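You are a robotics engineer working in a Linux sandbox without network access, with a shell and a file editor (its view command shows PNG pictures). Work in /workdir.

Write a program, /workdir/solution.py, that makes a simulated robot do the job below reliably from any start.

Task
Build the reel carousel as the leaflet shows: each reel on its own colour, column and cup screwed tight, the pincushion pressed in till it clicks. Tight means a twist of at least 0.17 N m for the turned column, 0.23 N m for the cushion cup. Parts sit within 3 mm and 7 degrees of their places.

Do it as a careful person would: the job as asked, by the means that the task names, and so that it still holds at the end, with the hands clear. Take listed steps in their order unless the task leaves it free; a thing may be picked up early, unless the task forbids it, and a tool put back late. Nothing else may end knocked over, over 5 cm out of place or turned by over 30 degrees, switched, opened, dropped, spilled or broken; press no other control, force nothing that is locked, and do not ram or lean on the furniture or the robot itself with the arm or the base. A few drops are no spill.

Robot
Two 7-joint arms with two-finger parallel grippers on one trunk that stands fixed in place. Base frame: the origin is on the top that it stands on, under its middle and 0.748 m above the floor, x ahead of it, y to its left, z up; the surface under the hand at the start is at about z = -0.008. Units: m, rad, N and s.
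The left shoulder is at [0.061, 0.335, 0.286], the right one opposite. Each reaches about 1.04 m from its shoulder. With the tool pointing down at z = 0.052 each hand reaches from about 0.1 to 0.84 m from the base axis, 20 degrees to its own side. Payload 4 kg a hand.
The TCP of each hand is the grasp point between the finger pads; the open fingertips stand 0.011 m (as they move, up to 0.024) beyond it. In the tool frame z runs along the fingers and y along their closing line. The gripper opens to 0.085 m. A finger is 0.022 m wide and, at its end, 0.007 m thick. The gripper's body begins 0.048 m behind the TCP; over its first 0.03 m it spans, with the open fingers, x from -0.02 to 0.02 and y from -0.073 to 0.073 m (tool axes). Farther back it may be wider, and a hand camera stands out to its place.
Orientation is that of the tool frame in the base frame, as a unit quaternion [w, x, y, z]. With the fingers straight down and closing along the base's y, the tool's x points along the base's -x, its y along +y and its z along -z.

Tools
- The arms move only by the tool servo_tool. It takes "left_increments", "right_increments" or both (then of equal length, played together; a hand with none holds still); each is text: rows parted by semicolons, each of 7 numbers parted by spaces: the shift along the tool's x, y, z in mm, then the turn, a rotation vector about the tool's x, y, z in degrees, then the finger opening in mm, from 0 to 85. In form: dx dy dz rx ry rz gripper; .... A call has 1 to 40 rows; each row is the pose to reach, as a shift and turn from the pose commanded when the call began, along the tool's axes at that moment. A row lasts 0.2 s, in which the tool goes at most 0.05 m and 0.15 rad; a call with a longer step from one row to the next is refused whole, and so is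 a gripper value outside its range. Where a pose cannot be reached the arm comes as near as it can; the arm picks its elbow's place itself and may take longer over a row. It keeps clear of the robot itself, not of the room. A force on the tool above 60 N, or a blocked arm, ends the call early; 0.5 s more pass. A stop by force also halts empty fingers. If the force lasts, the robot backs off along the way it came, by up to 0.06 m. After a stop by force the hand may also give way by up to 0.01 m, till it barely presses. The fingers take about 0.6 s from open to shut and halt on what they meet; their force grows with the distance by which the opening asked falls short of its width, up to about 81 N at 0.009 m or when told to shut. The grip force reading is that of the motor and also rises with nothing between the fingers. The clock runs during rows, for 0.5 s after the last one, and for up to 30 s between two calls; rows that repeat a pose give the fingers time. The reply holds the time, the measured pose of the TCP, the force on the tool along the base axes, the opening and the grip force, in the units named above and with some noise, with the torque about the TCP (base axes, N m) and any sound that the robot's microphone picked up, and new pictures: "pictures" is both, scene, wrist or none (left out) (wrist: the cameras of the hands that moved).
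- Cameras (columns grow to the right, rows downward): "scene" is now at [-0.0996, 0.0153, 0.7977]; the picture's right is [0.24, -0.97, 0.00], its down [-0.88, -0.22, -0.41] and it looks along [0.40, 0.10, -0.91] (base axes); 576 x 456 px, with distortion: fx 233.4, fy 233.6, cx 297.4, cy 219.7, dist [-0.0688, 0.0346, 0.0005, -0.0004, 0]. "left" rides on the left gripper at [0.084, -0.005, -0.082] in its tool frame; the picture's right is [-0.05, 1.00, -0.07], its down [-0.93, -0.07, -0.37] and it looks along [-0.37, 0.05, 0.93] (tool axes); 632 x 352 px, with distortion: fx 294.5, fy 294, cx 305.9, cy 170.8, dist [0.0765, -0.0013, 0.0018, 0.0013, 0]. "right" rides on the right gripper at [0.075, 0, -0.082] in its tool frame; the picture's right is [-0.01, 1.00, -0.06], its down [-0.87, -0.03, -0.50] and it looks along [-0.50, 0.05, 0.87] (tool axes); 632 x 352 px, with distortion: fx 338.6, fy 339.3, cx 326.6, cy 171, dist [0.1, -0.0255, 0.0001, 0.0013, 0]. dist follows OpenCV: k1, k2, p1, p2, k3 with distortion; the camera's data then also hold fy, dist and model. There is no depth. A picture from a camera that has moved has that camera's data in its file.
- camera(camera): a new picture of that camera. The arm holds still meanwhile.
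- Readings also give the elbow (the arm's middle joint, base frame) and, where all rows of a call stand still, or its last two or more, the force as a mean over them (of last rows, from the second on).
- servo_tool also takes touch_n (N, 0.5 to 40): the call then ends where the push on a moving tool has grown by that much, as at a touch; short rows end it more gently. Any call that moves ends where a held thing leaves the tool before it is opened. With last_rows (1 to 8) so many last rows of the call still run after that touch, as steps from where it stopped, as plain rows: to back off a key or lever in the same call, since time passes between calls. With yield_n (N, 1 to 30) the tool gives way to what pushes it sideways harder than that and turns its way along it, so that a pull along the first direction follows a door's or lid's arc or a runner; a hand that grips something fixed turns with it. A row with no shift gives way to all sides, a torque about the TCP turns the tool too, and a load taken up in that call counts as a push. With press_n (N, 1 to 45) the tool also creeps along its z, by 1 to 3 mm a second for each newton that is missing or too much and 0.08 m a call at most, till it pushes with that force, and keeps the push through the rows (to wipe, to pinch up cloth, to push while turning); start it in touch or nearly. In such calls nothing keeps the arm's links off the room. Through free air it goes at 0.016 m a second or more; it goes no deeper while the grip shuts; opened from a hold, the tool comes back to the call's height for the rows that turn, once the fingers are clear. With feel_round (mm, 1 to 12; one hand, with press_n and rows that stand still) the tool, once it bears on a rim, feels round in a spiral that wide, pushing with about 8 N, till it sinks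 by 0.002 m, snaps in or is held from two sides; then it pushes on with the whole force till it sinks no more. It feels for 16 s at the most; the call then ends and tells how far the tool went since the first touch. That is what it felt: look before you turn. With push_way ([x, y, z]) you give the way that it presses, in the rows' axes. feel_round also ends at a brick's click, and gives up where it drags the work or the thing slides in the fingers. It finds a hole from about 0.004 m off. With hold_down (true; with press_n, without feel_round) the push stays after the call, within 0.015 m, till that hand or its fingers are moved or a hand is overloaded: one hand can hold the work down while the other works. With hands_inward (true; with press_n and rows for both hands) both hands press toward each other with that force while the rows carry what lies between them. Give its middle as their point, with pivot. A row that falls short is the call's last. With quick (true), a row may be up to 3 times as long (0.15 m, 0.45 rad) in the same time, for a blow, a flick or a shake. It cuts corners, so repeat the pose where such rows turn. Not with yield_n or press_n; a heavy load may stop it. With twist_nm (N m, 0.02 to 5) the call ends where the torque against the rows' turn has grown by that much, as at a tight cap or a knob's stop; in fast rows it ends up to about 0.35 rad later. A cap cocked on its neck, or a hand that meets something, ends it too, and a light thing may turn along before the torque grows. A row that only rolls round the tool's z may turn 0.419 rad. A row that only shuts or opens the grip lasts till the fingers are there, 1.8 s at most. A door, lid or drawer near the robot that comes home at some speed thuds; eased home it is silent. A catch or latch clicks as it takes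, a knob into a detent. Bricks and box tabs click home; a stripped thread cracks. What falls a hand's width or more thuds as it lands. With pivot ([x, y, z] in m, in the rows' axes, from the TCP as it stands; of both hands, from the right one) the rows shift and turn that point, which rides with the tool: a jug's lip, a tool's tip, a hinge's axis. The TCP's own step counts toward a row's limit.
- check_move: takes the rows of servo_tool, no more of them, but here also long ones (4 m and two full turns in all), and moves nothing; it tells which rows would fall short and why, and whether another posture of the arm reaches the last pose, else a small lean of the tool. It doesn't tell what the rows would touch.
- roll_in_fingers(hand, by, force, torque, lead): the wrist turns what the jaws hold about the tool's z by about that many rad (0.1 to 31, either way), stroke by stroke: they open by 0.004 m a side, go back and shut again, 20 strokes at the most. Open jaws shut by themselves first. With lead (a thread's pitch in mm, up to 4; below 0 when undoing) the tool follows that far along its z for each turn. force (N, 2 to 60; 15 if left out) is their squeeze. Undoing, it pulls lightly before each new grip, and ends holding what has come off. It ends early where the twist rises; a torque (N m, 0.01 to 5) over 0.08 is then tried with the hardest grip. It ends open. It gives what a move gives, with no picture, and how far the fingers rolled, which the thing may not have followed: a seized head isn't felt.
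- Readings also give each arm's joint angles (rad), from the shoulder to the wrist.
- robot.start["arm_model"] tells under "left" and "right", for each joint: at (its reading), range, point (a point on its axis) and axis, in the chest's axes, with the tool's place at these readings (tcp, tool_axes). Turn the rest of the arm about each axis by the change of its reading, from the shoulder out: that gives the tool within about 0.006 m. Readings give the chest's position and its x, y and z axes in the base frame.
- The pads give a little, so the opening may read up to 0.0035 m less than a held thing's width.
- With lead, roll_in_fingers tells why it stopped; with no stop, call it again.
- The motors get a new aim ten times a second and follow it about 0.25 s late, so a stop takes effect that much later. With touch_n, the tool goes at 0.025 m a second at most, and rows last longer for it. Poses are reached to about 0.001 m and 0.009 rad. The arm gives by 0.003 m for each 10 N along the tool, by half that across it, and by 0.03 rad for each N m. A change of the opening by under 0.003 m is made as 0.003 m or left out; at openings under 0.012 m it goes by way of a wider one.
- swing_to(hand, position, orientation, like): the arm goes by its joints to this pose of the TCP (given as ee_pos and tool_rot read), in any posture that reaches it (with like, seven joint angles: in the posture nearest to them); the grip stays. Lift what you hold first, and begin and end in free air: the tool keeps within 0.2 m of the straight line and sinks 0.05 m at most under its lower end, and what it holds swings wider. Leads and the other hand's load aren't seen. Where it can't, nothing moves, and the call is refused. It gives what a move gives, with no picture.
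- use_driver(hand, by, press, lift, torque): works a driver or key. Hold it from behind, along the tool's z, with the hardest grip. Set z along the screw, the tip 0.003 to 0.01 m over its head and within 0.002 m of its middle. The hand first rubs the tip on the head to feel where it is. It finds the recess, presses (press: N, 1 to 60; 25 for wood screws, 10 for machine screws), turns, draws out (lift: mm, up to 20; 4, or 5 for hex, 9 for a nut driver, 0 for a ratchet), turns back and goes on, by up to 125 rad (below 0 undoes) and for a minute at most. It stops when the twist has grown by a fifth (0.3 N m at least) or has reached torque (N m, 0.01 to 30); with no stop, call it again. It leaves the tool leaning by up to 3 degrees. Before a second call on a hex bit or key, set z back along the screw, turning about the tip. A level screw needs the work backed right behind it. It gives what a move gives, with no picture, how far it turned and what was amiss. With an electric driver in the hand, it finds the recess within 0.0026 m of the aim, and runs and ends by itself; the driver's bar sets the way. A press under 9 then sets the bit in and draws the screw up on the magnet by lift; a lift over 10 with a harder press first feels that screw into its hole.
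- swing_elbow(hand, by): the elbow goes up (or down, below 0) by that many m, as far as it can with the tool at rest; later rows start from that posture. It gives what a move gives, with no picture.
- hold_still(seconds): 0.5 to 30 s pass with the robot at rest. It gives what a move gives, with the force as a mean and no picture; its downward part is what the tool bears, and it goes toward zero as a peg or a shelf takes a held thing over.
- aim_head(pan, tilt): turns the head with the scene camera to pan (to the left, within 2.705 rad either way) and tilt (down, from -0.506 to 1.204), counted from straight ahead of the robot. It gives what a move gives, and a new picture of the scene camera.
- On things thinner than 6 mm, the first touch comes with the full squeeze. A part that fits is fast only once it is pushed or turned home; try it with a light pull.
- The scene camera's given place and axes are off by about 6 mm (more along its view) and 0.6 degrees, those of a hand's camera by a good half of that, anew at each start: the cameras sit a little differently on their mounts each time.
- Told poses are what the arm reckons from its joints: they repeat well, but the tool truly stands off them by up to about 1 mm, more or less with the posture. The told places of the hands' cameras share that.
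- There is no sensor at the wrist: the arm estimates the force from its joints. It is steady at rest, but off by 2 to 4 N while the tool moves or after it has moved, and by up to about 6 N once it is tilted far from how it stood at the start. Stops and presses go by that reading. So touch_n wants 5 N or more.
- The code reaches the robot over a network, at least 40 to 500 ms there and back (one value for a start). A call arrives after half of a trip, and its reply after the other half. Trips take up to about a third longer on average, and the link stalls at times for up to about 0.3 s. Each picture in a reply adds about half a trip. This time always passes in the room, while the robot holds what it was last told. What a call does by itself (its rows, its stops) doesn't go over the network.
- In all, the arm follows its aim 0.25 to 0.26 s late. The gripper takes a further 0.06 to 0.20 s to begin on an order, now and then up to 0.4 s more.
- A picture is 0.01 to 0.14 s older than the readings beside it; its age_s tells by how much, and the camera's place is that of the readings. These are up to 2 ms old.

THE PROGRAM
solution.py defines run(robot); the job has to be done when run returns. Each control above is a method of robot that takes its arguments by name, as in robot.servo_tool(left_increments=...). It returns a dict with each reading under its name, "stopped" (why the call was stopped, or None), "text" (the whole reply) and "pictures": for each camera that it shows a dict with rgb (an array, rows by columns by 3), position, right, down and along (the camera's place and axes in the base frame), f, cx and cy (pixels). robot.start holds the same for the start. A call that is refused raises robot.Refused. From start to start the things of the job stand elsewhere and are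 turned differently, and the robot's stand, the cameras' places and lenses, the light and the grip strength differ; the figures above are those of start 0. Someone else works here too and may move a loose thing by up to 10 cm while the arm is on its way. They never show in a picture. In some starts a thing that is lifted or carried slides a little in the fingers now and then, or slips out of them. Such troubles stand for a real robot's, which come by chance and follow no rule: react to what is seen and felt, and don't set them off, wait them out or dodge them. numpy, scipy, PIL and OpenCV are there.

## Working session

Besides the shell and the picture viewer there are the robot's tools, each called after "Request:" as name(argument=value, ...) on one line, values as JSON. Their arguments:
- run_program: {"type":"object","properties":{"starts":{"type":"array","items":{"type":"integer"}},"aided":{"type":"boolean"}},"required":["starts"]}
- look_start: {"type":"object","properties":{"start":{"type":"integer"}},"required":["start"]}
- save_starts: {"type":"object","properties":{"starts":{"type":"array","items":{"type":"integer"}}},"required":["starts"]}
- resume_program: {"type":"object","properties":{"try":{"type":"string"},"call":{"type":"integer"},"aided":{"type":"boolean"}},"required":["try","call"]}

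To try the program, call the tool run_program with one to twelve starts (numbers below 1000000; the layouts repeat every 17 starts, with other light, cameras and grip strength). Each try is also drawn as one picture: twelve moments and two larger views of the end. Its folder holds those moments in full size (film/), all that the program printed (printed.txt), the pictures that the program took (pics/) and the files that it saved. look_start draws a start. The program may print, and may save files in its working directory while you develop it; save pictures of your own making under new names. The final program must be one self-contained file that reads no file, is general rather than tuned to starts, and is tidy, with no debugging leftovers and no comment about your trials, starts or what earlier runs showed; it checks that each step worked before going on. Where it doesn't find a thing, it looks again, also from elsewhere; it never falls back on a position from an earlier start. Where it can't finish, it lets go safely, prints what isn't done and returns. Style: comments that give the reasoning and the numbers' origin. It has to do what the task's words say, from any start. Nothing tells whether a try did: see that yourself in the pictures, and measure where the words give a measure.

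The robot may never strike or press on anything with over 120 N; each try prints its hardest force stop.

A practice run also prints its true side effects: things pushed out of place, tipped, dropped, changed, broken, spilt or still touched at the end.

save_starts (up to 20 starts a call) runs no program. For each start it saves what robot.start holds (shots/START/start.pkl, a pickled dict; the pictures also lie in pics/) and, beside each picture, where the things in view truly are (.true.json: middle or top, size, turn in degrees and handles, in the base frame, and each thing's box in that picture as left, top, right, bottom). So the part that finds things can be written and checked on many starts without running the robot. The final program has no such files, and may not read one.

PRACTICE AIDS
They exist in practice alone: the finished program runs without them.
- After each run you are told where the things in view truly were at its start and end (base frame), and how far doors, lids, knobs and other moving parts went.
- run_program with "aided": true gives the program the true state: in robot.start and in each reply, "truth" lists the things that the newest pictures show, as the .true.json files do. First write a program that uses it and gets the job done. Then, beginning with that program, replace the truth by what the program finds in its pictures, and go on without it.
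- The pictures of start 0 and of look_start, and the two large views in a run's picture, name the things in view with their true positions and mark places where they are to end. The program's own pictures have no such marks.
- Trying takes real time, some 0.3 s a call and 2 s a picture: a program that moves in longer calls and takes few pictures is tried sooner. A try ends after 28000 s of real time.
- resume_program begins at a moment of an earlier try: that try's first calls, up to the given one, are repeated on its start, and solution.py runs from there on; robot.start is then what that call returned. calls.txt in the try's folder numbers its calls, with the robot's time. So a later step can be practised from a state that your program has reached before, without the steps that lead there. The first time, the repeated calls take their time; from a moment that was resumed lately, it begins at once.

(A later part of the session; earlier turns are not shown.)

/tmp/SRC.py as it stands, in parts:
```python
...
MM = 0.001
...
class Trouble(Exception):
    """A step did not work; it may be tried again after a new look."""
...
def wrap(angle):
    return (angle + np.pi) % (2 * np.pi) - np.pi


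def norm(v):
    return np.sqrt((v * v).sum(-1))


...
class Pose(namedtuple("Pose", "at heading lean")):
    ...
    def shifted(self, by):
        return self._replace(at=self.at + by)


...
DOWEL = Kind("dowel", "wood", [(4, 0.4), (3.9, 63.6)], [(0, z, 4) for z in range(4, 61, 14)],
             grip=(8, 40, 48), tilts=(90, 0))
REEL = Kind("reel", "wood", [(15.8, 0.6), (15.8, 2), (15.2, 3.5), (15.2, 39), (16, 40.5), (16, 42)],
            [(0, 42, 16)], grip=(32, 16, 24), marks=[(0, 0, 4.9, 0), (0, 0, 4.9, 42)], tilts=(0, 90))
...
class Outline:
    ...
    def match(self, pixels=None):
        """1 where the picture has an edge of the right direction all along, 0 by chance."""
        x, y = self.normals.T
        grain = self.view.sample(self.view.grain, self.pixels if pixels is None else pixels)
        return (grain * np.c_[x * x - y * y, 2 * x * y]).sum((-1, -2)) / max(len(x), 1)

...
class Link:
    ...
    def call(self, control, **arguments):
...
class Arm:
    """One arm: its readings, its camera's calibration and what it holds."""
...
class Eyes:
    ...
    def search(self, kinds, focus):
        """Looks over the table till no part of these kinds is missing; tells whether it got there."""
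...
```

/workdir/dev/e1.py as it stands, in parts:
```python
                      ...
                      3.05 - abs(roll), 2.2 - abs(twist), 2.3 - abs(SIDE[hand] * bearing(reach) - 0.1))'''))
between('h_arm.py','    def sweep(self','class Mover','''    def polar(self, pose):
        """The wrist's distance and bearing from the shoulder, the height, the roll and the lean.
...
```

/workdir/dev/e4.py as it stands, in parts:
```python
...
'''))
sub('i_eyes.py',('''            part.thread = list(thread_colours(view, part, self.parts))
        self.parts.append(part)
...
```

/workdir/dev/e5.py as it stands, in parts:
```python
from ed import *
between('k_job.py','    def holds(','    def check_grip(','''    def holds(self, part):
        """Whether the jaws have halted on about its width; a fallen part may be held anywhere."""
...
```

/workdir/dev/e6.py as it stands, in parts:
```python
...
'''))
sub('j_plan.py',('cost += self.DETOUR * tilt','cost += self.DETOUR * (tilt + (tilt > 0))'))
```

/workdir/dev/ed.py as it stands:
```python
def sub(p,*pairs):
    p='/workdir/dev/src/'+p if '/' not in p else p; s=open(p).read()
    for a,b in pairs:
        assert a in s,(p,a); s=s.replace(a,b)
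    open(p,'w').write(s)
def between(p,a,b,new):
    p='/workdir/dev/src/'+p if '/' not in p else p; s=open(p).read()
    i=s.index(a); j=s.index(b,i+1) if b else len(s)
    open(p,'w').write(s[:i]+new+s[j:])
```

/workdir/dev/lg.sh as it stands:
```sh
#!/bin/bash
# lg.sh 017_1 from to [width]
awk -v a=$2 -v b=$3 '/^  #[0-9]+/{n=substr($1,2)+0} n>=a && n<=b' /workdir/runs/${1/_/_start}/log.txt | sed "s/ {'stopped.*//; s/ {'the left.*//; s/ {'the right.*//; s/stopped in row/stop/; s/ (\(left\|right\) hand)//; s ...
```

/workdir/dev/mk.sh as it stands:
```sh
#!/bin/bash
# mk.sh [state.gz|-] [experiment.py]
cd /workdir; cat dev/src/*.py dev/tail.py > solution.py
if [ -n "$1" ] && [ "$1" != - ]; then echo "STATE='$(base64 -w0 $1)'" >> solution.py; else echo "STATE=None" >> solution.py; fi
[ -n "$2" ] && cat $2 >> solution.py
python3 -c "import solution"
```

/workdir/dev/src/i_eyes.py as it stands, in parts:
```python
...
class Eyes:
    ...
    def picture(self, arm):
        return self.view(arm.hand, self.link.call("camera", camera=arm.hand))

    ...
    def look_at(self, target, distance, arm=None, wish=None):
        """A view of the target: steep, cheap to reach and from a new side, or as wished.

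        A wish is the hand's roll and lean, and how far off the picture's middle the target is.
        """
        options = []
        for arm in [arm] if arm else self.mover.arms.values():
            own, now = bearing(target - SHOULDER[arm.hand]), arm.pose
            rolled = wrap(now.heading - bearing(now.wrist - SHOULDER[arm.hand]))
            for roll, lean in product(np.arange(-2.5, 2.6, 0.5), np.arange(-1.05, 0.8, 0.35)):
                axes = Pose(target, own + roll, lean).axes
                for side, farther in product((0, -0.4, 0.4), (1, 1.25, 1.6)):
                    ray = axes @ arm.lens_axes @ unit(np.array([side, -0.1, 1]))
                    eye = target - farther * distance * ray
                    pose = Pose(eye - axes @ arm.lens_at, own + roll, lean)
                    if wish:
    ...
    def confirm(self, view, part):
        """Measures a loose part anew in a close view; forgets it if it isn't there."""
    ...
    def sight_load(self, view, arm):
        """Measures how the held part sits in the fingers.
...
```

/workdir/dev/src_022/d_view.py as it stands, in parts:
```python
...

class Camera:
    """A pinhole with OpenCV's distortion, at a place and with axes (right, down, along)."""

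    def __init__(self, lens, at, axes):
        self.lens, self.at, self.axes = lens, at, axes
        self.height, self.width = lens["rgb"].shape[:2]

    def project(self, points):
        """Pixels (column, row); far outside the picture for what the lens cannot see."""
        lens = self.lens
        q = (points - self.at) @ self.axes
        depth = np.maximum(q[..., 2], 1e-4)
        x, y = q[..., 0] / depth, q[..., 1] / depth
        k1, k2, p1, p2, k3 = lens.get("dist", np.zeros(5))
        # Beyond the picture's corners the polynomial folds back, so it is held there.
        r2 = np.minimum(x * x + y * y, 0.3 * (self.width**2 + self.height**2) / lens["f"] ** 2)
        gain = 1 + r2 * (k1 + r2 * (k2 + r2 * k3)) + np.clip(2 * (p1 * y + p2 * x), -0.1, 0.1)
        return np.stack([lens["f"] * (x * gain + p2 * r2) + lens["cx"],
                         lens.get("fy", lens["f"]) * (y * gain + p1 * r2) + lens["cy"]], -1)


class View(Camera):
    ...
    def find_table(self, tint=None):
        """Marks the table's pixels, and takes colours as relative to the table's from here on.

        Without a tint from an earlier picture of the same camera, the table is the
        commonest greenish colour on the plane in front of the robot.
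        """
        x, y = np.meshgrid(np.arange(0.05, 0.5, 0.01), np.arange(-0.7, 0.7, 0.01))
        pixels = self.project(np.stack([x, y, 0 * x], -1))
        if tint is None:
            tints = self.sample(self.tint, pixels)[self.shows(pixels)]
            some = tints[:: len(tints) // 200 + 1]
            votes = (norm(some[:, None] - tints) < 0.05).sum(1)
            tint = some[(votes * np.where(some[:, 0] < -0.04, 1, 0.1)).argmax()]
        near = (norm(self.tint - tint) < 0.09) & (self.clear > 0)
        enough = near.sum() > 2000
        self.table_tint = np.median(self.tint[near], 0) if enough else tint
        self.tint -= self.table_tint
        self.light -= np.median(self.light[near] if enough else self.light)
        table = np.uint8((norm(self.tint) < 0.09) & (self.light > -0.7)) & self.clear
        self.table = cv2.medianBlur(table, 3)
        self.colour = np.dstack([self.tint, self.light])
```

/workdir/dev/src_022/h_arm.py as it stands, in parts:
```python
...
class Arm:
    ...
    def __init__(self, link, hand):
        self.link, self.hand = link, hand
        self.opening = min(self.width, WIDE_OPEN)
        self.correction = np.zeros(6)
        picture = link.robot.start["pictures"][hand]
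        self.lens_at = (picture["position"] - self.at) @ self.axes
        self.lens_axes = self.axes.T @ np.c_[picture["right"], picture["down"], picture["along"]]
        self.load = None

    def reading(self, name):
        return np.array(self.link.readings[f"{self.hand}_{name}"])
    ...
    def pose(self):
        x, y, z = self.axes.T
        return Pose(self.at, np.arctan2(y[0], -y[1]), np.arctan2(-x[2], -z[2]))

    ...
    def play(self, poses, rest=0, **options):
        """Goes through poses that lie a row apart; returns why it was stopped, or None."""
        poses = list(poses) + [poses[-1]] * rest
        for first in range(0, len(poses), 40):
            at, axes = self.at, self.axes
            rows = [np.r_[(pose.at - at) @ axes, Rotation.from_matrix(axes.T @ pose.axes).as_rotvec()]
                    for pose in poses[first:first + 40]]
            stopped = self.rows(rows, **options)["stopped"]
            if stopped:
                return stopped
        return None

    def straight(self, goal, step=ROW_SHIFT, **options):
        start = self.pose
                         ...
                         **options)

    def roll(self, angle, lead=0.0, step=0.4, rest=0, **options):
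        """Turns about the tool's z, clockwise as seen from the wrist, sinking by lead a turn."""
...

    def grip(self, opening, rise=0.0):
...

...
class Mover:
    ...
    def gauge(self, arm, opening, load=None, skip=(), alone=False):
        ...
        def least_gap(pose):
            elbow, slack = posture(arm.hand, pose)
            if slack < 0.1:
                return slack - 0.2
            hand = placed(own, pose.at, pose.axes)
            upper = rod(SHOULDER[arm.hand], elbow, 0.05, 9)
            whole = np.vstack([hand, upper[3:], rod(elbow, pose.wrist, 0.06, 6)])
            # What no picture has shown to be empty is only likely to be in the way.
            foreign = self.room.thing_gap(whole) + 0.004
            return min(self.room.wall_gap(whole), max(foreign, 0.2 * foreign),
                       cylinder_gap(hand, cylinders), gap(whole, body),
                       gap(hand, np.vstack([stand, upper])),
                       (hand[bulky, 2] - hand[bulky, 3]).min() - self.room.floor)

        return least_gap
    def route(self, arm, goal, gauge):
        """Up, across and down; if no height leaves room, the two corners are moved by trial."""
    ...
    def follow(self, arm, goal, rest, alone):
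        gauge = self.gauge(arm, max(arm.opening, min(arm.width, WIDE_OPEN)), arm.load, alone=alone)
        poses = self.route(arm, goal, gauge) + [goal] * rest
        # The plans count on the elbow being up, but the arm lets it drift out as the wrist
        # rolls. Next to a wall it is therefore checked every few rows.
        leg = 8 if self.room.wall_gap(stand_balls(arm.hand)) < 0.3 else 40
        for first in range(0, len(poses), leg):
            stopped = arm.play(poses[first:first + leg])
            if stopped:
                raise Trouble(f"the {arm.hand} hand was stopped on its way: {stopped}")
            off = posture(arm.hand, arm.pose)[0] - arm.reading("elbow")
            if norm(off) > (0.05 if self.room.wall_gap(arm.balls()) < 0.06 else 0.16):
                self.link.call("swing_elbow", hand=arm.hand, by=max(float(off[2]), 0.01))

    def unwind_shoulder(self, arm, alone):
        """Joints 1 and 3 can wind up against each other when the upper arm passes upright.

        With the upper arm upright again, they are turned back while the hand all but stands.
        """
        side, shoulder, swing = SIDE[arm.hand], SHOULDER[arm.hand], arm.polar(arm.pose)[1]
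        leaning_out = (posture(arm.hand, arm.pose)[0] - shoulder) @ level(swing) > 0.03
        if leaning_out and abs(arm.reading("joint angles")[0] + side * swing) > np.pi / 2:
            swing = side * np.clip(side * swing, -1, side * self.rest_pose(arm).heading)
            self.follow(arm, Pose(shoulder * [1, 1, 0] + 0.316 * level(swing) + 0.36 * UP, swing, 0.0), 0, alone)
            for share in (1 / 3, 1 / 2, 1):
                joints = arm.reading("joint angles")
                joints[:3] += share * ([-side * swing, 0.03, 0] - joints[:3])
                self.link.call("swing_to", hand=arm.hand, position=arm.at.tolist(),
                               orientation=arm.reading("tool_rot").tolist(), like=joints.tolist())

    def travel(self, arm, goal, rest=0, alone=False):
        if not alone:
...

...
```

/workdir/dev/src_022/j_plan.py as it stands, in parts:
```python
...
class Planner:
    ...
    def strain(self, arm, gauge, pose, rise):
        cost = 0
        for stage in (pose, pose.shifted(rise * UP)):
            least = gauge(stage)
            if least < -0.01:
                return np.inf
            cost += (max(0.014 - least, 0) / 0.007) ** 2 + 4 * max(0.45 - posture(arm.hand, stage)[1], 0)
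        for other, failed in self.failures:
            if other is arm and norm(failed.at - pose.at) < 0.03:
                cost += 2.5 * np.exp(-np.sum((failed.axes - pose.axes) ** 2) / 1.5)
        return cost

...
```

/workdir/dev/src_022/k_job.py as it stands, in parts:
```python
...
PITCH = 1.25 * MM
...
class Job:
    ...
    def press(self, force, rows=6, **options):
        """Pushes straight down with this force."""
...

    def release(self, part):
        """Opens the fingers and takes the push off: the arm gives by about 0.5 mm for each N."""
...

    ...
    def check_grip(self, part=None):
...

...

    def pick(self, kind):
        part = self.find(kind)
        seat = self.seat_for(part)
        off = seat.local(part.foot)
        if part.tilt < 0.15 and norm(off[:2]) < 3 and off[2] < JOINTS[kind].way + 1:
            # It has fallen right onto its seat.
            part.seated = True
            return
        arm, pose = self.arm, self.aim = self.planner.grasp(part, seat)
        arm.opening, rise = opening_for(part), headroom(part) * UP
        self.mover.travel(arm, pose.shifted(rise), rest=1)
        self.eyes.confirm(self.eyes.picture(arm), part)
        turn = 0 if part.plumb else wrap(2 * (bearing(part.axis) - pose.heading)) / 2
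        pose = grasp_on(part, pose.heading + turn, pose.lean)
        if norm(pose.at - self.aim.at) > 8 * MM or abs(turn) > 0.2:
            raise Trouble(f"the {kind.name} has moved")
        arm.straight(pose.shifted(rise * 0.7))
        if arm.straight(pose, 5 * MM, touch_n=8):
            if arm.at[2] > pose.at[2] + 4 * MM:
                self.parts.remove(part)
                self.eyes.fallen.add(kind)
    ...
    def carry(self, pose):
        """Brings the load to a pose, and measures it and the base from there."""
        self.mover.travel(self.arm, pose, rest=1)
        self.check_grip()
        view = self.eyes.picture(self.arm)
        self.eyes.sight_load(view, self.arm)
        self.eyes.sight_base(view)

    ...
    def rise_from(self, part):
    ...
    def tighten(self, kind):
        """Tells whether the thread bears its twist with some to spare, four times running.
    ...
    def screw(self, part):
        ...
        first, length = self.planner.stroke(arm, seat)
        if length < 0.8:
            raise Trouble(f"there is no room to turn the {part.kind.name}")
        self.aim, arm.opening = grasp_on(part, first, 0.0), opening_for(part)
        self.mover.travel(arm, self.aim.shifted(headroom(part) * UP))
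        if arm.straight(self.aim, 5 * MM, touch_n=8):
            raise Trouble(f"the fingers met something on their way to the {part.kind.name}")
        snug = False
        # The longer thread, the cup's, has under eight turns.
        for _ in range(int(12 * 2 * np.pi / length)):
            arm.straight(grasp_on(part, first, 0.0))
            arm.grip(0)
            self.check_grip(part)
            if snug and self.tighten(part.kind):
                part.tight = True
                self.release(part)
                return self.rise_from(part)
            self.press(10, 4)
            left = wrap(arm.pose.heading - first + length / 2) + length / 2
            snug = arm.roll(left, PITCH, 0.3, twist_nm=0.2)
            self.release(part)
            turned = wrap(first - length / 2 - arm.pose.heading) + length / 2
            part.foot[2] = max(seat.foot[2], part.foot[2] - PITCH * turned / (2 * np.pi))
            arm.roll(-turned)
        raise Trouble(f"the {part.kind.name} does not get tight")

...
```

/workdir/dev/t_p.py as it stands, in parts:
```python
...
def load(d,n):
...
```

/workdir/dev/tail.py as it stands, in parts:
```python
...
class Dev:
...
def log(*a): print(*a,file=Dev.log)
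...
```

```bash
cd /workdir/dev && OMP_NUM_THREADS=1 python3 t_e.py | cut -c1-900; grep -n "== finish.*cup" ../runs/025_start138/log.txt; sed -n '560,652p' ../runs/025_start138/log.txt | grep twist | sed "s/ {'stopped.*//; s/ {'the left.*//; s/ {'the right.*//; s/ e0.* q\S*//" | cut -c1-135
```

```text
scene [81, 81, 82, 82, 87, 89, 91, 91, 91, 92, 92, 92, 93, 93, 95, 96, 96, 96, 96, 97, 99, 100, 101, 102, 102, 103, 103, 104, 104, 105, 105, 105, 106, 106, 106, 107, 107, 107, 107, 108, 108, 108, 109, 109, 109, 109, 109, 110, 110, 111, 111, 112, 112, 112, 113, 113, 113, 114, 114, 114, 114, 114, 115, 116, 116, 117, 117, 117, 117, 118, 118, 118, 118, 119, 119, 119, 119, 120, 121, 121, 122, 123, 123, 124, 124, 124, 125, 125, 125, 125, 126, 126, 126, 127, 127, 127, 128, 128, 128, 129, 129, 130, 130, 132, 132, 133, 133, 133, 133, 134, 135, 135, 136, 136, 136, 136, 136, 138, 140, 141, 142, 143, 143, 144, 144, 146, 146, 147, 148, 148, 150, 151, 152, 156, 159, 160, 161, 172, 173, 247]
   104 [66. 79. 81.] clip0.00 table0.32 [-0.17  0.02] 1.4
   115 [72. 81. 76.] clip0.00 table0.19 [-0.11 -0.06] 2.5
   141 [129. 161. 149.] clip0.00 table0.25 [-0.21 -0.06] 1.8
   18 [123. 172. 145.] clip0.00 table0.23 [-0.32 -0.15] 2.7
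   100 [135. 173. 147.] clip0.01 table0.25 [-0.24 -0.14] 1.8
   26 [213. 247. 236.] clip0.27 table0.22 [-0.12 -0.03] 2.2
  tint range [-0.5  -0.23] [0.06 0.12] noise 2.875073194503784
left [74, 80, 80, 81, 82, 85, 85, 86, 86, 88, 88, 88, 89, 90, 90, 90, 92, 92, 92, 92, 92, 93, 94, 95, 95, 95, 95, 96, 96, 96, 97, 97, 97, 97, 98, 98, 98, 100, 100, 100, 101, 101, 101, 101, 103, 103, 103, 104, 105, 105, 105, 106, 106, 106, 106, 106, 107, 107, 107, 108, 108, 108, 108, 108, 108, 109, 109, 109, 109, 110, 110, 110, 110, 110, 112, 112, 113, 113, 114, 115, 115, 115, 116, 116, 116, 116, 117, 117, 117, 117, 118, 118, 118, 119, 119, 121, 122, 123, 123, 124, 125, 125, 125, 125, 126, 127, 127, 128, 129, 129, 133, 133, 135, 137, 138, 138, 138, 138, 138, 138, 139, 139, 139, 140, 140, 142, 142, 143, 143, 148, 150, 150, 155, 166, 167, 167, 174, 176, 176, 255]
   138 [74. 73. 68.] clip0.00 table0.49 [ 0.02 -0.06] 1.2
   149 [67. 80. 68.] clip0.00 table0.56 [-0.16 -0.14] 1.2
   181 [146. 174. 154.] clip0.00 table0.43 [-0.16 -0.11] 1.6
   18 [139. 176. 157.] clip0.00 table0.47 [-0.23 -0.11] 2.3
   100 [133. 176. 152.] clip0.01 table0.49 [-0.27 -0.14] 1.3
   103 [255. 255. 255.] clip0.84 table0.83 [-0. -0.] 1.2
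  tint range [-0.34 -0.25] [0.02 0.1 ] noise 2.476100444793701
right [77, 78, 84, 84, 87, 87, 88, 89, 90, 91, 92, 93, 93, 94, 94, 94, 95, 96, 96, 96, 96, 98, 98, 99, 99, 100, 100, 101, 101, 101, 102, 102, 103, 103, 103, 103, 103, 104, 105, 106, 106, 106, 107, 107, 107, 107, 109, 109, 110, 110, 110, 110, 110, 110, 110, 111, 111, 112, 112, 112, 113, 113, 113, 114, 114, 114, 114, 115, 115, 115, 116, 116, 117, 117, 117, 118, 118, 119, 119, 119, 120, 121, 121, 122, 122, 123, 123, 123, 124, 124, 124, 124, 125, 125, 126, 126, 126, 127, 127, 128, 128, 129, 131, 131, 132, 133, 133, 134, 136, 137, 137, 137, 138, 138, 138, 139, 141, 142, 145, 145, 146, 147, 148, 148, 148, 148, 149, 149, 149, 150, 152, 152, 153, 155, 155, 157, 158, 159, 171, 191]
   169 [67. 77. 72.] clip0.00 table0.49 [-0.12 -0.05] 1.2
   104 [63. 76. 78.] clip0.00 table0.46 [-0.17  0.02] 1.2
   146 [125. 158. 153.] clip0.00 table0.51 [-0.22 -0.03] 1.2
   180 [128. 152. 159.] clip0.00 table0.45 [-0.17  0.05] 1.6
   181 [137. 171. 146.] clip0.00 table0.43 [-0.2  -0.15] 1.2
   18 [125. 191. 152.] clip0.00 table0.48 [-0.4  -0.21] 1.6
  tint range [-0.4  -0.25] [-0.02  0.11] noise 2.5312962532043457
580:== finish #422 t808 cup[218.  64. 148.]
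  #432 t828 l n12 {'twist_nm': 0.2} [218.2  63.1 163.7] h-2.83 l0.00 F [-0.7, 1.3, 8.1] Mz 0.05 w42.8/0 g54 
  #438 t840 l n12 {'twist_nm': 0.2} [218.4  64.  162.5] h-2.83 l0.00 F [-2.9, 0.4, 9.2] Mz -0.13 w42.8/0 g55 
  #444 t854 l n12 {'twist_nm': 0.2} [219.9  63.5 160.8] h-2.83 l0.00 F [-0.7, -0.9, 7.9] Mz -0.18 w42.8/0 g55 
  #450 t866 l n12 {'twist_nm': 0.2} [218.8  63.5 160.3] h-1.22 l-0.00 F [0.9, -3.2, 1.2] Mz -0.05 w42.8/0 g55 stopped in row 7 (left ha
  #456 t876 l n6 {'twist_nm': 0.31} [219.2  64.1 160.9] h0.46 l0.01 F [-3.8, -2.1, 17.9] Mz -0.12 w42.4/0 g55 
  #458 t882 l n11 {'twist_nm': 0.2} [218.8  64.  160.3] h-2.83 l0.00 F [-0.1, -1.3, 1.4] Mz 0.07 w42.4/0 g54 stopped in row 11 (left ha
  #464 t893 l n6 {'twist_nm': 0.31} [219.1  63.7 160.1] h0.47 l0.00 F [-4.4, 1.2, 22.7] Mz 0.33 w42.8/0 g55 
  #466 t898 l n12 {'twist_nm': 0.2} [219.5  62.7 160.2] h-2.83 l-0.00 F [0.2, -1.3, 9.2] Mz 0.03 w42.8/0 g55 
  #472 t908 l n12 {'twist_nm': 0.2} [220.7  62.8 161.1] h0.59 l0.00 F [0.2, -2.9, 1.4] Mz 0.08 w42.8/0 g55 stopped in row 2 (left hand)
  #478 t916 l n6 {'twist_nm': 0.31} [220.6  63.1 160.7] h0.62 l-0.00 F [-1.6, -0.5, 2.4] Mz -0.07 w42.4/0 g55 stopped in row 3 (left ha
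  #480 t919 l n6 {'twist_nm': 0.31} [223.1  62.5 160.5] h0.57 l-0.00 F [-0.7, -1.2, 0.6] Mz -0.04 w42.4/0 g54 stopped in row 3 (left ha
  #482 t922 l n6 {'twist_nm': 0.31} [224.6  61.6 160.5] h0.54 l-0.00 F [-1.5, -1.3, 2.7] Mz -0.2 w42.4/0 g55 stopped in row 3 (left han
  #484 t925 l n6 {'twist_nm': 0.31} [226.4  60.7 160.5] h0.51 l-0.00 F [-0.6, -1.5, 1.3] Mz -0.01 w42.4/0 g55 stopped in row 3 (left ha
```

```bash
cd /workdir/dev && python3 - <<'E'
from ed import *
sub('d_view.py',("""        table = np.uint8((norm(self.tint) < 0.09) & (self.light > -0.7)) & self.clear
""","""        table = np.uint8((norm(self.tint) < 0.09) & (self.light > -0.7) & (self.image.min(-1) < WHITE))
"""),("cv2.medianBlur(table, 3)","cv2.medianBlur(table & self.clear, 3)"),
("""class Camera:""","""# A channel this bright is clipped, and so says nothing about the colour.
WHITE = 250


class Camera:"""))
sub('h_arm.py',("""        self.load = None

    def reading""","""        # A camera's exposure is fixed; if it is far too bright, the other hand has to look instead.
        self.dazzled = (picture["rgb"].max(-1) > WHITE).mean() > 0.2
        self.load, self.bumps = None, []

    def reading"""),
("""                       (hand[bulky, 2] - hand[bulky, 3]).min() - self.room.floor)
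""","""                       (hand[bulky, 2] - hand[bulky, 3]).min() - self.room.floor,
                       *(norm(pose.at - bump) - 0.04 for bump in arm.bumps))
"""),
("""            if stopped:
                raise Trouble(f"the {arm.hand} hand was stopped on its way: {stopped}")
""","""            if stopped:
                if "left the tool" not in stopped:
                    self.back_off(arm, [start] + poses)
                raise Trouble(f"the {arm.hand} hand was stopped on its way: {stopped}")
"""),
("""        poses = self.route(arm, goal, gauge) + [goal] * rest
""","""        start, poses = arm.pose, self.route(arm, goal, gauge) + [goal] * rest
"""),
("""    def unwind_shoulder(""",'''    def back_off(self, arm, poses):
        """Goes a little way back from something unseen; later routes keep away from the spot."""
        reached = np.argmin([norm(pose.at - arm.at) + 0.1 * norm(pose.axes - arm.axes).sum() for pose in poses])
        arm.bumps.append(poses[min(reached + 1, len(poses) - 1)].at)
        arm.straight(poses[max(reached - 2, 0)], 15 * MM)

    def unwind_shoulder('''))
sub('i_eyes.py',("""        for arm in [arm] if arm else self.mover.arms.values():
""","""        for arm in [each for each in self.mover.arms.values() if arm in (None, each) and not each.dazzled]:
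"""))
sub('j_plan.py',("""        cost = 0
        for stage in""","""        cost = 1.5 * arm.dazzled
        for stage in"""))
sub('k_job.py',("""        self.mover.travel(arm, pose.shifted(rise), rest=1)
        self.eyes.confirm(self.eyes.picture(arm), part)
""","""        self.eyes.confirm(self.arrive(pose.shifted(rise), part), part)
"""),
("""    def pick(self, kind):""",'''    def arrive(self, pose, part):
        """Brings the hand to a pose, and gives its view from there or the other hand's of the part."""
        view = self.eyes.look_at(part.middle, 0.32) if self.arm.dazzled else None
        self.mover.travel(self.arm, pose, rest=1)
        return view or self.eyes.picture(self.arm)

    def pick(self, kind):'''),
("""        self.mover.travel(self.arm, pose, rest=1)
        self.check_grip()
        view = self.eyes.picture(self.arm)
        self.eyes.sight_load(view, self.arm)
""","""        view = self.arrive(pose, self.eyes.base)
        self.check_grip()
        if not self.arm.dazzled:
            self.eyes.sight_load(view, self.arm)
"""),
("""        view = self.eyes.picture(self.arm)
        for _ in range(3):""","""        view = self.eyes.look_at(part.middle, 0.3) if self.arm.dazzled else self.eyes.picture(self.arm)
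        for _ in range(3):"""),
("""            if snug and self.tighten(part.kind):
                part.tight = True
                self.release(part)
                return self.rise_from(part)
            self.press(10, 4)
            left = wrap(arm.pose.heading - first + length / 2) + length / 2
            snug = arm.roll(left, PITCH, 0.3, twist_nm=0.2)
            self.release(part)
""","""            # A stop counts from the twist at a call's start, so each stroke has a fresh grip.
            if snug:
                part.tight, snug = self.tighten(part.kind), False
            else:
                self.press(10, 4)
                snug = arm.roll(length, PITCH, 0.3, twist_nm=0.2)
            self.release(part)
            if part.tight:
                return self.rise_from(part)
"""))
E
cd ../runs; for d in 022_* 025_*; do echo -n "$d: "; grep -E "twist_nm|== finish.*(cup|column)|find_base" $d/log.txt | awk '/finish/{printf " |"; next} /find_base/{match($0,/dyaw[-0-9.]+/); printf " [%s]", substr($0,RSTART+4,RLENGTH-5); next} {s=($0~/stopped in row/); match($0,/row [0-9]+/); r=s?substr($0,RSTART+4,RLENGTH-4):"-"; match($0,/Mz [-0-9.]+/); m=substr($0,RSTART+3,RLENGTH-3); if ($0~/0.2}/) printf " s%s", r; else printf " T%s%s", r, s?"":"(" m ")"}'; echo; done
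```

```text
022_start10:  | s- s- s- s7 T3 T3 T2 T2 [-0.04] | s12 T-(-0.15) s- s5 T-(0.01) s- s3 T5 T3 T3 T3 [0.00]
022_start11:  | s5 T-(0.15) s- s5 T-(0.07) s- s11 T-(0.02) s6 T-(0.09) s5 T2 T3 T2 T2 [0.14] | s- s- s- s- s5 T-(0.33) s3 T3 T3 T3 T2 [0.11]
022_start13:  | s- s- s- s10 T3 T3 T6 T3 [0.00] | s- s- s- s11 T3 T3 T3 T3 [0.00]
022_start14: 
022_start20:  | s- s- s5 T-(0.05) s- s- s7 T6 T2 T2 T2 [-0.16] | s- s- s- s3 T-(0.0) s3 T-(0.05) s10 T-(0.02) s3 T-(0.2) s6 T6 T2 T3 T2 [-0.03]
022_start21:  | s- s6 T-(-0.18) s- s3 T-(-0.03) s- s9 T-(-0.12) s2 T6 T2 T2 T2 [-0.31] | s- s- s- s5 T-(-0.23) s11 T-(0.06) s2 T-(-0.15) s2 T5 T2 T2 T2 [0.02]
022_start22:  | s- s- s12 T-(-0.02) s7 T3 T3 T3 T3 [0.01] | s- s- s11 T-(0.05) s3 T-(0.19) s9 T6 T2 T2 T2 [-0.00]
022_start26: 
022_start31: 
022_start33:  | s- s- s3 T-(-0.08) s- s12 T2 T3 T2 T2 [0.11] | s- s- s6 T-(-0.22) s4 T-(-0.07) s- s6 T-(0.16) s2 T5 T3 T3 T3 [0.01]
022_start35:  | s- s3 T-(0.0) s- s- s3 T-(0.0) s- s12 T2 T2 T3 T3 [0.06] | s3 T-(0.02) s- s- s- s- s- s3 T6 T2 T3 T3 [0.02]
022_start36:  | s- s2 T3 T-(-0.11) s- s- s- s8 T3 T3 T3 T5 [-0.24] | s- s- s- s11 T-(0.04) s11 T3 T4 T3 T3 [-0.49]
025_start103: 
025_start138:  | s- s10 T-(-0.18) s- s7 T-(-0.17) s- s4 T-(-0.12) s4 T3 T2 T2 T2 [-0.28] | s- s- s- s7 T-(-0.12) s11 T-(0.33) s- s2 T3 T3 T3 T3 [2.91]
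025_start14:  | s12 T-(-0.06) s8 T-(-0.15) s9 T-(-0.19) s3 T4 T-(-0.12) s- s6 T4 T2 T2 T2 [-0.03] | s- s3 T-(-0.23) s2 T-(0.03) s- s2 T-(-0.08) s- s9 T4 T2 T3 T3 [0.03]
025_start22:  | s- s- s- s9 T3 T3 T3 T3 [-0.04] | s- s9 T-(0.19) s- s12 T3 T3 T3 T3 [0.01]
025_start26:  | s- s3 T-(0.03) s- s- s- s- s2 T2 T2 T2 T2 [-0.22] | s- s- s- s- s3 T-(0.11) s11 T3 T2 T2 T2 [0.12]
```

```bash
cd /workdir/dev && python3 - <<'E'
from ed import *
sub('k_job.py',("""        # The longer thread, the cup's, has under eight turns.
        for _ in range(int(12 * 2 * np.pi / length)):""","""        # A thread has under eight turns, and noise ends about every other stroke early.
        for _ in range(int(24 * 2 * np.pi / length)):"""))
E
cat x8.py; sed -n '/def screw/,/def push_home/p' src/k_job.py; grep -h -c "" ../runs/025_start138/log.txt; ./lg.sh 025_26 86 100 150; ./lg.sh 025_26 366 376 150
```

```text
def experiment(j):
    j.pick(CUP)
    def screw(self, part):
        """Turns the part down in strokes of the wrist until it is tight."""
        seat = self.seat_for(part)
        arm = self.arm = max(self.mover.arms.values(),
                             key=lambda arm: self.planner.stroke(arm, seat)[1] * (1 + (arm is self.arm)))
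        first, length = self.planner.stroke(arm, seat)
        if length < 0.8:
            raise Trouble(f"there is no room to turn the {part.kind.name}")
        self.aim, arm.opening = grasp_on(part, first, 0.0), opening_for(part)
        self.mover.travel(arm, self.aim.shifted(headroom(part) * UP))
        if arm.straight(self.aim, 5 * MM, touch_n=8):
            raise Trouble(f"the fingers met something on their way to the {part.kind.name}")
        snug = False
        # A thread has under eight turns, and noise ends about every other stroke early.
        for _ in range(int(24 * 2 * np.pi / length)):
            arm.straight(grasp_on(part, first, 0.0))
            arm.grip(0)
            self.check_grip(part)
            # A stop counts from the twist at a call's start, so each stroke has a fresh grip.
            if snug:
                part.tight, snug = self.tighten(part.kind), False
            else:
                self.press(10, 4)
                snug = arm.roll(length, PITCH, 0.3, twist_nm=0.2)
            self.release(part)
            if part.tight:
                return self.rise_from(part)
            turned = wrap(first - length / 2 - arm.pose.heading) + length / 2
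            part.foot[2] = max(seat.foot[2], part.foot[2] - PITCH * turned / (2 * np.pi))
            arm.roll(-turned)
        raise Trouble(f"the {part.kind.name} does not get tight")

    def push_home(self, part):
749
  #86 t230 l n1  [325.8 624.4  96.5] h-0.53 l-0.00 F [-0.5, -1.0, -0.2] w30.4/0 g54 e0.06 q0.5,-0.3,0.3 
  #87 t232 l n6  [325.8 624.5 167.1] h-0.53 l-0.00 F [-0.1, 0.0, -1.2] w30.4/0 g54 e0.05 q0.4,-0.4,0.2 
== deliver #87 t232
  #88 t233 l n15  [388.5 500.2 164.2] h-0.08 l0.00 F [-1.2, 0.5, 0.3] w0.0/0 g31 e0.00 q0.3,0.1,-0.0 stop 4: the held thing left the tool; 
!! TROUBLE #88 in deliver: the left hand was stopped on its way: stop 4: the held thing left the tool; the commanded pose is now the measured one
  #89 t235 l n1  [388.4 499.8 164.2] h-0.07 l0.00 F [0.4, 1.0, 0.8] w43.2/43 g0 e0.00 q0.3,0.1,-0.0 
Trying again: the left hand was stopped on its way: stop 4: the held thing left the tool; the commanded pose is now the measured one.
== pick #89 t235 column
  #90 t237 l n3  [409.9 508.  217.8] h-0.02 l-0.00 F [-0.8, 0.0, -1.5] w84.8/85 g0 e0.00 q0.3,0.1,-0.0 
  #91 picture left
  base [-0.2 -0.5  0. ] dyaw-0.001 yaw39.0 share0.36 m0.96  err[-0.4  0.1  0.1] tilt0 carousel
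  notice + ['column[365. 558.  59.]'] - [] cpu0.9
  rummage column [388. 500.  39.] ['column[365. 558.  59.]'] cpu1.0
  grasp column[365. 558.  59.] left h0.00 l-0.00 cpu0.4
  #92 t240 l n3  [364.6 557.9 165.4] h-0.01 l-0.00 F [0.6, -0.9, -0.2] w42.8/43 g0 e0.01 q0.3,0.1,-0.0 
  #93 picture left
  confirm [ 0.2 -0.1  0. ] m0.78 
  #94 t242 l n1  [365.  558.2 144.7] h0.00 l-0.00 F [-0.5, -0.4, -0.1] w42.8/43 g0 e0.01 q0.4,0.1,-0.1 
  #95 t244 l n10 {'touch_n': 8} [365.1 557.7  95.5] h0.00 l-0.00 F [0.1, -1.0, 0.2] w42.8/43 g0 e0.01 q0.5,0.1,-0.1 
  #96 t246 l n1  [365.2 557.8  95.9] h0.00 l-0.00 F [0.1, -1.2, 0.5] w30.4/0 g55 e0.01 q0.5,0.1,-0.1 
  #97 t248 l n6  [365.  557.2 166.4] h0.00 l-0.00 F [-0.5, -0.5, -0.9] w30.4/0 g55 e0.01 q0.3,0.1,-0.0 
== deliver #97 t248
  #98 t252 l n13  [312.5 181.  142.9] h1.16 l-0.00 F [-0.2, -0.9, 0.2] w30.4/0 g54 e0.06 q0.3,0.7,-0.3 
  #99 picture left
  load d [-0.3 -0.  -0. ] foot [-0.3 -0.  97.1] tilt0.000 share0.86 m0.62 m0 0.61  err[-0.6  0.7 -0.5] tilt0 turned cpu0.0
  base [0.5 0.6 0. ] dyaw0.001 yaw39.1 share0.62 m0.98  err[0.1 0.6 0.1] tilt0 carousel
  #100 t254 l n1  [314.7 180.7 137.5] h1.17 l-0.00 F [-0.1, -0.9, -1.0] w30.4/0 g56 e0.06 q0.3,0.7,-0.3 
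  #366 t776 l n1  [473.9 370.   66. ] h0.79 l-0.00 F [-0.9, 0.0, 0.2] w39.1/39 g0 e0.06 q0.6,0.4,-0.4 
  #367 t778 l n7 {'touch_n': 8} [473.6 371.4  31.9] h0.79 l-0.00 F [0.4, 0.1, 0.9] w39.1/39 g0 e0.06 q0.7,0.4,-0.4 
  #368 t779 l n1  [473.9 371.1  32.3] h0.78 l-0.00 F [-0.3, 0.1, 1.0] w39.1/39 g0 e0.06 q0.7,0.4,-0.4 
  #369 t780 l n1  [474.  371.1  32.4] h0.78 l0.00 F [-0.8, 0.1, 1.1] w26.4/0 g54 e0.06 q0.7,0.4,-0.4 
  #370 t782 l n5  [474.5 371.4  80. ] h0.78 l0.00 F [-0.7, -0.9, -0.3] w0.0/0 g41 e0.06 q0.6,0.4,-0.4 stop 5: the held thing left the tool; 
!! TROUBLE #370 in pick: the fingers don't hold the shelf
  #371 t783 l n1  [474.7 371.3  80.1] h0.78 l0.00 F [-0.2, -1.3, -0.3] w38.9/39 g0 e0.06 q0.6,0.4,-0.4 
  #372 t784 l n2  [474.4 371.5 102.5] h0.78 l0.00 F [0.0, 1.0, -0.5] w38.9/39 g0 e0.06 q0.5,0.4,-0.3 
Trying again: the fingers don't hold the shelf.
== pick #372 t784 shelf
  #373 t786 l n6  [436.2 353.9 213.5] h0.59 l-0.35 F [0.8, 0.6, 0.6] w85.2/85 g0 e0.03 q0.1,0.7,0.2 
  #374 picture left
  base [-0.7  0.4  0. ] dyaw-0.010 yaw21.3 share0.19 m0.94  err[-1.3  0.1  0.1] tilt0 carousel
  notice + ['shelf[475. 370.   9.] err[0.2 0.  0.4] tilt0 thimble'] - [] cpu0.2
  rummage shelf [474. 371.  39.] ['shelf[475. 370.   9.] err[0.2 0.  0.4] tilt0 thimble'] cpu0.3
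  grasp shelf[475. 370.   9.] left h4.97 l0.00 cpu0.2
  #375 t792 l n18  [475.  370.3  79.9] h-1.31 l-0.01 F [0.6, -0.4, -0.6] w39.6/39 g0 e0.01 q0.6,-0.0,0.0 
  #376 picture left
  confirm [-0.  -0.2  0. ] m0.91  err[ 0.2 -0.2  0.4] tilt0 thimble
```

```bash
cd /workdir/dev && python3 - <<'E'
import glob,re
for d in sorted(glob.glob('/workdir/runs/0[12]*/log.txt')):
    L=open(d).read().split('\n'); tg=0; kind=''; g=False; out=[]
    for l in L:
        if l.startswith('== pick'): kind=l.split()[-1]
        m=re.match(r'  #(\d+) t(\d+) . n(\d+) .*\[\s*(\S+)\s+(\S+)\s+(\S+)\s*\] h.* w(\S+)/(\d+)',l)
        if m:
            if m[8]=='0' and not g: tg=int(m[2]); z0=float(m[6])
            g=m[8]=='0'
            if 'left the tool' in l: out.append(f'#{m[1]} {kind} dt{int(m[2])-tg} dz{float(m[6])-z0:.0f}')
        m=re.match(r'  load d \[\s*(\S+)\s+(\S+)\s+(\S+)\s*\]',l)
        if m and max(abs(float(m[i])) for i in(1,2,3))>2.5: out.append(f'slid {kind} {m[1]},{m[3]}')
        if re.search('TROUBLE.*(not where|has moved)',l): out.append('moved '+l.split('the ')[1].split()[0])
    if out: print(d.split('/')[-2],' | '.join(out))
E
cat > x9.py <<'E'
# chaos: drops at random moments
_rows=Arm.rows
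class Ch: rng=None; load=None; left=None; n=0
def rows(self,rows,**o):
    if Ch.rng is None: Ch.rng=np.random.default_rng(int(self.link.robot.start['pictures']['left']['rgb'].sum())+CHAOS_SEED) if 'left' in self.link.robot.start.get('pictures',{}) else np.random.default_rng(1)
    if self.load is not Ch.load:
        Ch.load=self.load; Ch.left=None
        if self.load and Ch.rng.random()<{DOWEL:.15,REEL:.15}.get(self.load.kind,.3): Ch.left=int(Ch.rng.integers(2,26))
    if Ch.left is not None and self.load and self.opening==0 and not o:
        if Ch.left<len(rows):
            k=Ch.left; Ch.left=None; w=self.width*1000+7; rows=list(rows[:k+2])+[rows[min(k+1,len(rows)-1)]]
            text=";".join(" ".join(f"{v:.3f}" for v in (*np.divide(r[:3],MM),*np.degrees(r[3:]),w if i>=k else 0)) for i,r in enumerate(rows))
            self.link.call('servo_tool',**{f'{self.hand}_increments':text}); r=_rows(self,[np.zeros(6)]); log('!! CHAOS #%d'%Dev.n,self.load.kind.name)
            return dict(r,stopped='the held thing left the tool')
        Ch.left-=len(rows)
    return _rows(self,rows,**o)
Arm.rows=rows
CHAOS_SEED=0
E
./mk.sh -
```

```text
011_start8 moved column
012_start9 slid column -2.6,3.2
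016_start9 slid dowel -8.2,12.8 | slid dowel -5.6,8. | slid dowel -10.6,-9.6 | slid reel -2.7,-6.4 | slid reel 2.3,7.4 | slid reel -4.6,2.9 | slid reel 4.4,-3. | slid reel -3.8,-3. | slid reel -5.1,9.5 | slid reel -5.1,-4.4 | slid reel 4.5,5.3 | slid cup -2.1,3.4 | slid pincushion -7.2,-1.
017_start4 moved thimble | moved thimble
018_start13 moved column
018_start8 moved base
022_start13 moved thimble
022_start22 #358 reel dt7 dz159 | moved reel | slid pincushion -4.2,0.8 | #560 thimble dt96 dz208 | #578 thimble dt146 dz184
022_start35 moved reel
025_start26 #88 column dt3 dz68 | moved dowel | #370 shelf dt2 dz48 | moved pincushion
```

Request:
run_program(starts=[103], aided=true)

```text
start 103: the program ran to its end; ended at 1541 s after 578 calls; force stops 0; side effects: none; picture: runs/030_start103/film.png
truly, at the start (base frame, m): carousel base middle [0.311, 0.34, 0.01], turned -104.0 degrees; reel dowel middle [0.112, 0.618, 0.03], turned 113.0 degrees; red cotton reel middle [0.284, 0.146, 0.014], turned 41.0 degrees; reel dowel middle [0.094, 0.585, 0.03], turned 45.0 degrees; blue cotton reel middle [0.393, 0.11, 0.014], turned 40.0 degrees; reel dowel middle [0.076, 0.551, 0.03], turned -69.0 degrees; green cotton reel middle [0.047, 0.17, 0.014], turned 117.0 degrees; reel dowel middle [0.057, 0.518, 0.03], turned -73.0 degrees; white cotton reel middle [0.11, 0.151, 0.014], turned 161.0 degrees; reel dowel middle [0.039, 0.484, 0.03], turned -39.0 degrees; purple cotton reel middle [0.176, 0.197, 0.014], turned 119.0 degrees; reel dowel middle [0.021, 0.451, 0.03], turned 87.0 degrees; black cotton reel middle [0.408, 0.001, 0.014], turned -89.0 degrees; thimble shelf middle [0.447, 0.777, 0.004], turned 126.0 degrees; steel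 thimble middle [0.112, 0.241, 0.005], turned -24.0 degrees; steel thimble middle [0.191, 0.007, 0.005], turned 98.0 degrees
truly, at the end (base frame, m): carousel base middle [0.359, 0.375, 0.01], turned -138.0 degrees; reel dowel middle [0.372, 0.313, 0.03], turned 17.0 degrees; red cotton reel middle [0.312, 0.332, 0.035], turned 168.0 degrees; reel dowel middle [0.312, 0.333, 0.03], turned 23.0 degrees; blue cotton reel middle [0.373, 0.313, 0.035], turned 17.0 degrees; reel dowel middle [0.299, 0.394, 0.03], turned -105.0 degrees; green cotton reel middle [0.419, 0.356, 0.035], turned 61.0 degrees; reel dowel middle [0.406, 0.417, 0.03], turned -158.0 degrees; reel dowel middle [0.419, 0.355, 0.03], turned -66.0 degrees; purple cotton reel middle [0.345, 0.437, 0.035], turned 66.0 degrees; reel dowel middle [0.346, 0.436, 0.03], turned 5.0 degrees; black cotton reel middle [0.299, 0.393, 0.035], turned 157.0 degrees; thimble shelf middle [0.358, 0.374, 0.116], turned 42.0 degrees; steel thimble middle [0.329, 0.347, 0.124], turned -114.0 degrees; turned column middle [0.359, 0.375, 0.074], turned -97.0 degrees; cushion cup middle [0.359, 0.375, 0.137], turned -78.0 degrees
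```

```bash
cd /workdir/dev; python3 sum.py 030 tfd | cut -c1-1500; grep -E "find_base|  base" ../runs/030_start103/log.txt | awk 'NR%4==0 || /find_base/' | cut -c1-110; ./mk.sh - dev/x9.py
```

```text
030_start103 down#51 column | feel#194 dowel | feel#277 dowel | #341 in sight_base: the base was not where it had been | down#341 reel | feel#548 thimble | END #578 t1541 cpu65
  find_base [ 0.6 -0.3  0. ] dyaw-0.145 red-114 [-114.0] cpu2.1
  base [ 0.4 -0.2  0. ] dyaw0.000 yaw5.6 share0.93 m0.98  err[ 0.4 -0.7 -0.5] tilt0 carousel
  base [-1.5  0.7  0. ] dyaw0.005 yaw5.4 share0.21 m0.95  err[-1.2 -0.8 -0.5] tilt0 carousel
  base [ 1.7 -0.9  0. ] dyaw-0.001 yaw5.2 share0.93 m0.98  err[ 0.6 -1.4 -0.5] tilt0 carousel
  base [-0.   0.4  0. ] dyaw0.001 yaw5.2 share0.45 m0.96  err[-0.3 -0.8 -0.5] tilt0 carousel
  find_base [44.7 37.3  0. ] dyaw-0.215 red-127 [-127.0] cpu1.9
  base [ 0.1 -0.7  0. ] dyaw-0.001 yaw-7.2 share0.44 m0.93  err[ 0.3 -1.  -0.5] tilt0 carousel
  base [-1.1  0.   0. ] dyaw0.001 yaw-7.2 share0.43 m0.92  err[-1.2 -1.1 -0.5] tilt0 carousel
  find_base [0.7 1.3 0. ] dyaw-0.163 red-138 [-138.0] cpu1.6
  base [ 0.2 -0.1  0. ] dyaw0.000 yaw-17.8 share0.19 m0.86  err[-0.1 -0.9 -0.5] tilt0 carousel
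  base [-0.2  0.3  0. ] dyaw-0.018 yaw-18.1 share0.41 m0.89  err[-0.2 -1.1 -0.5] tilt0 carousel
```

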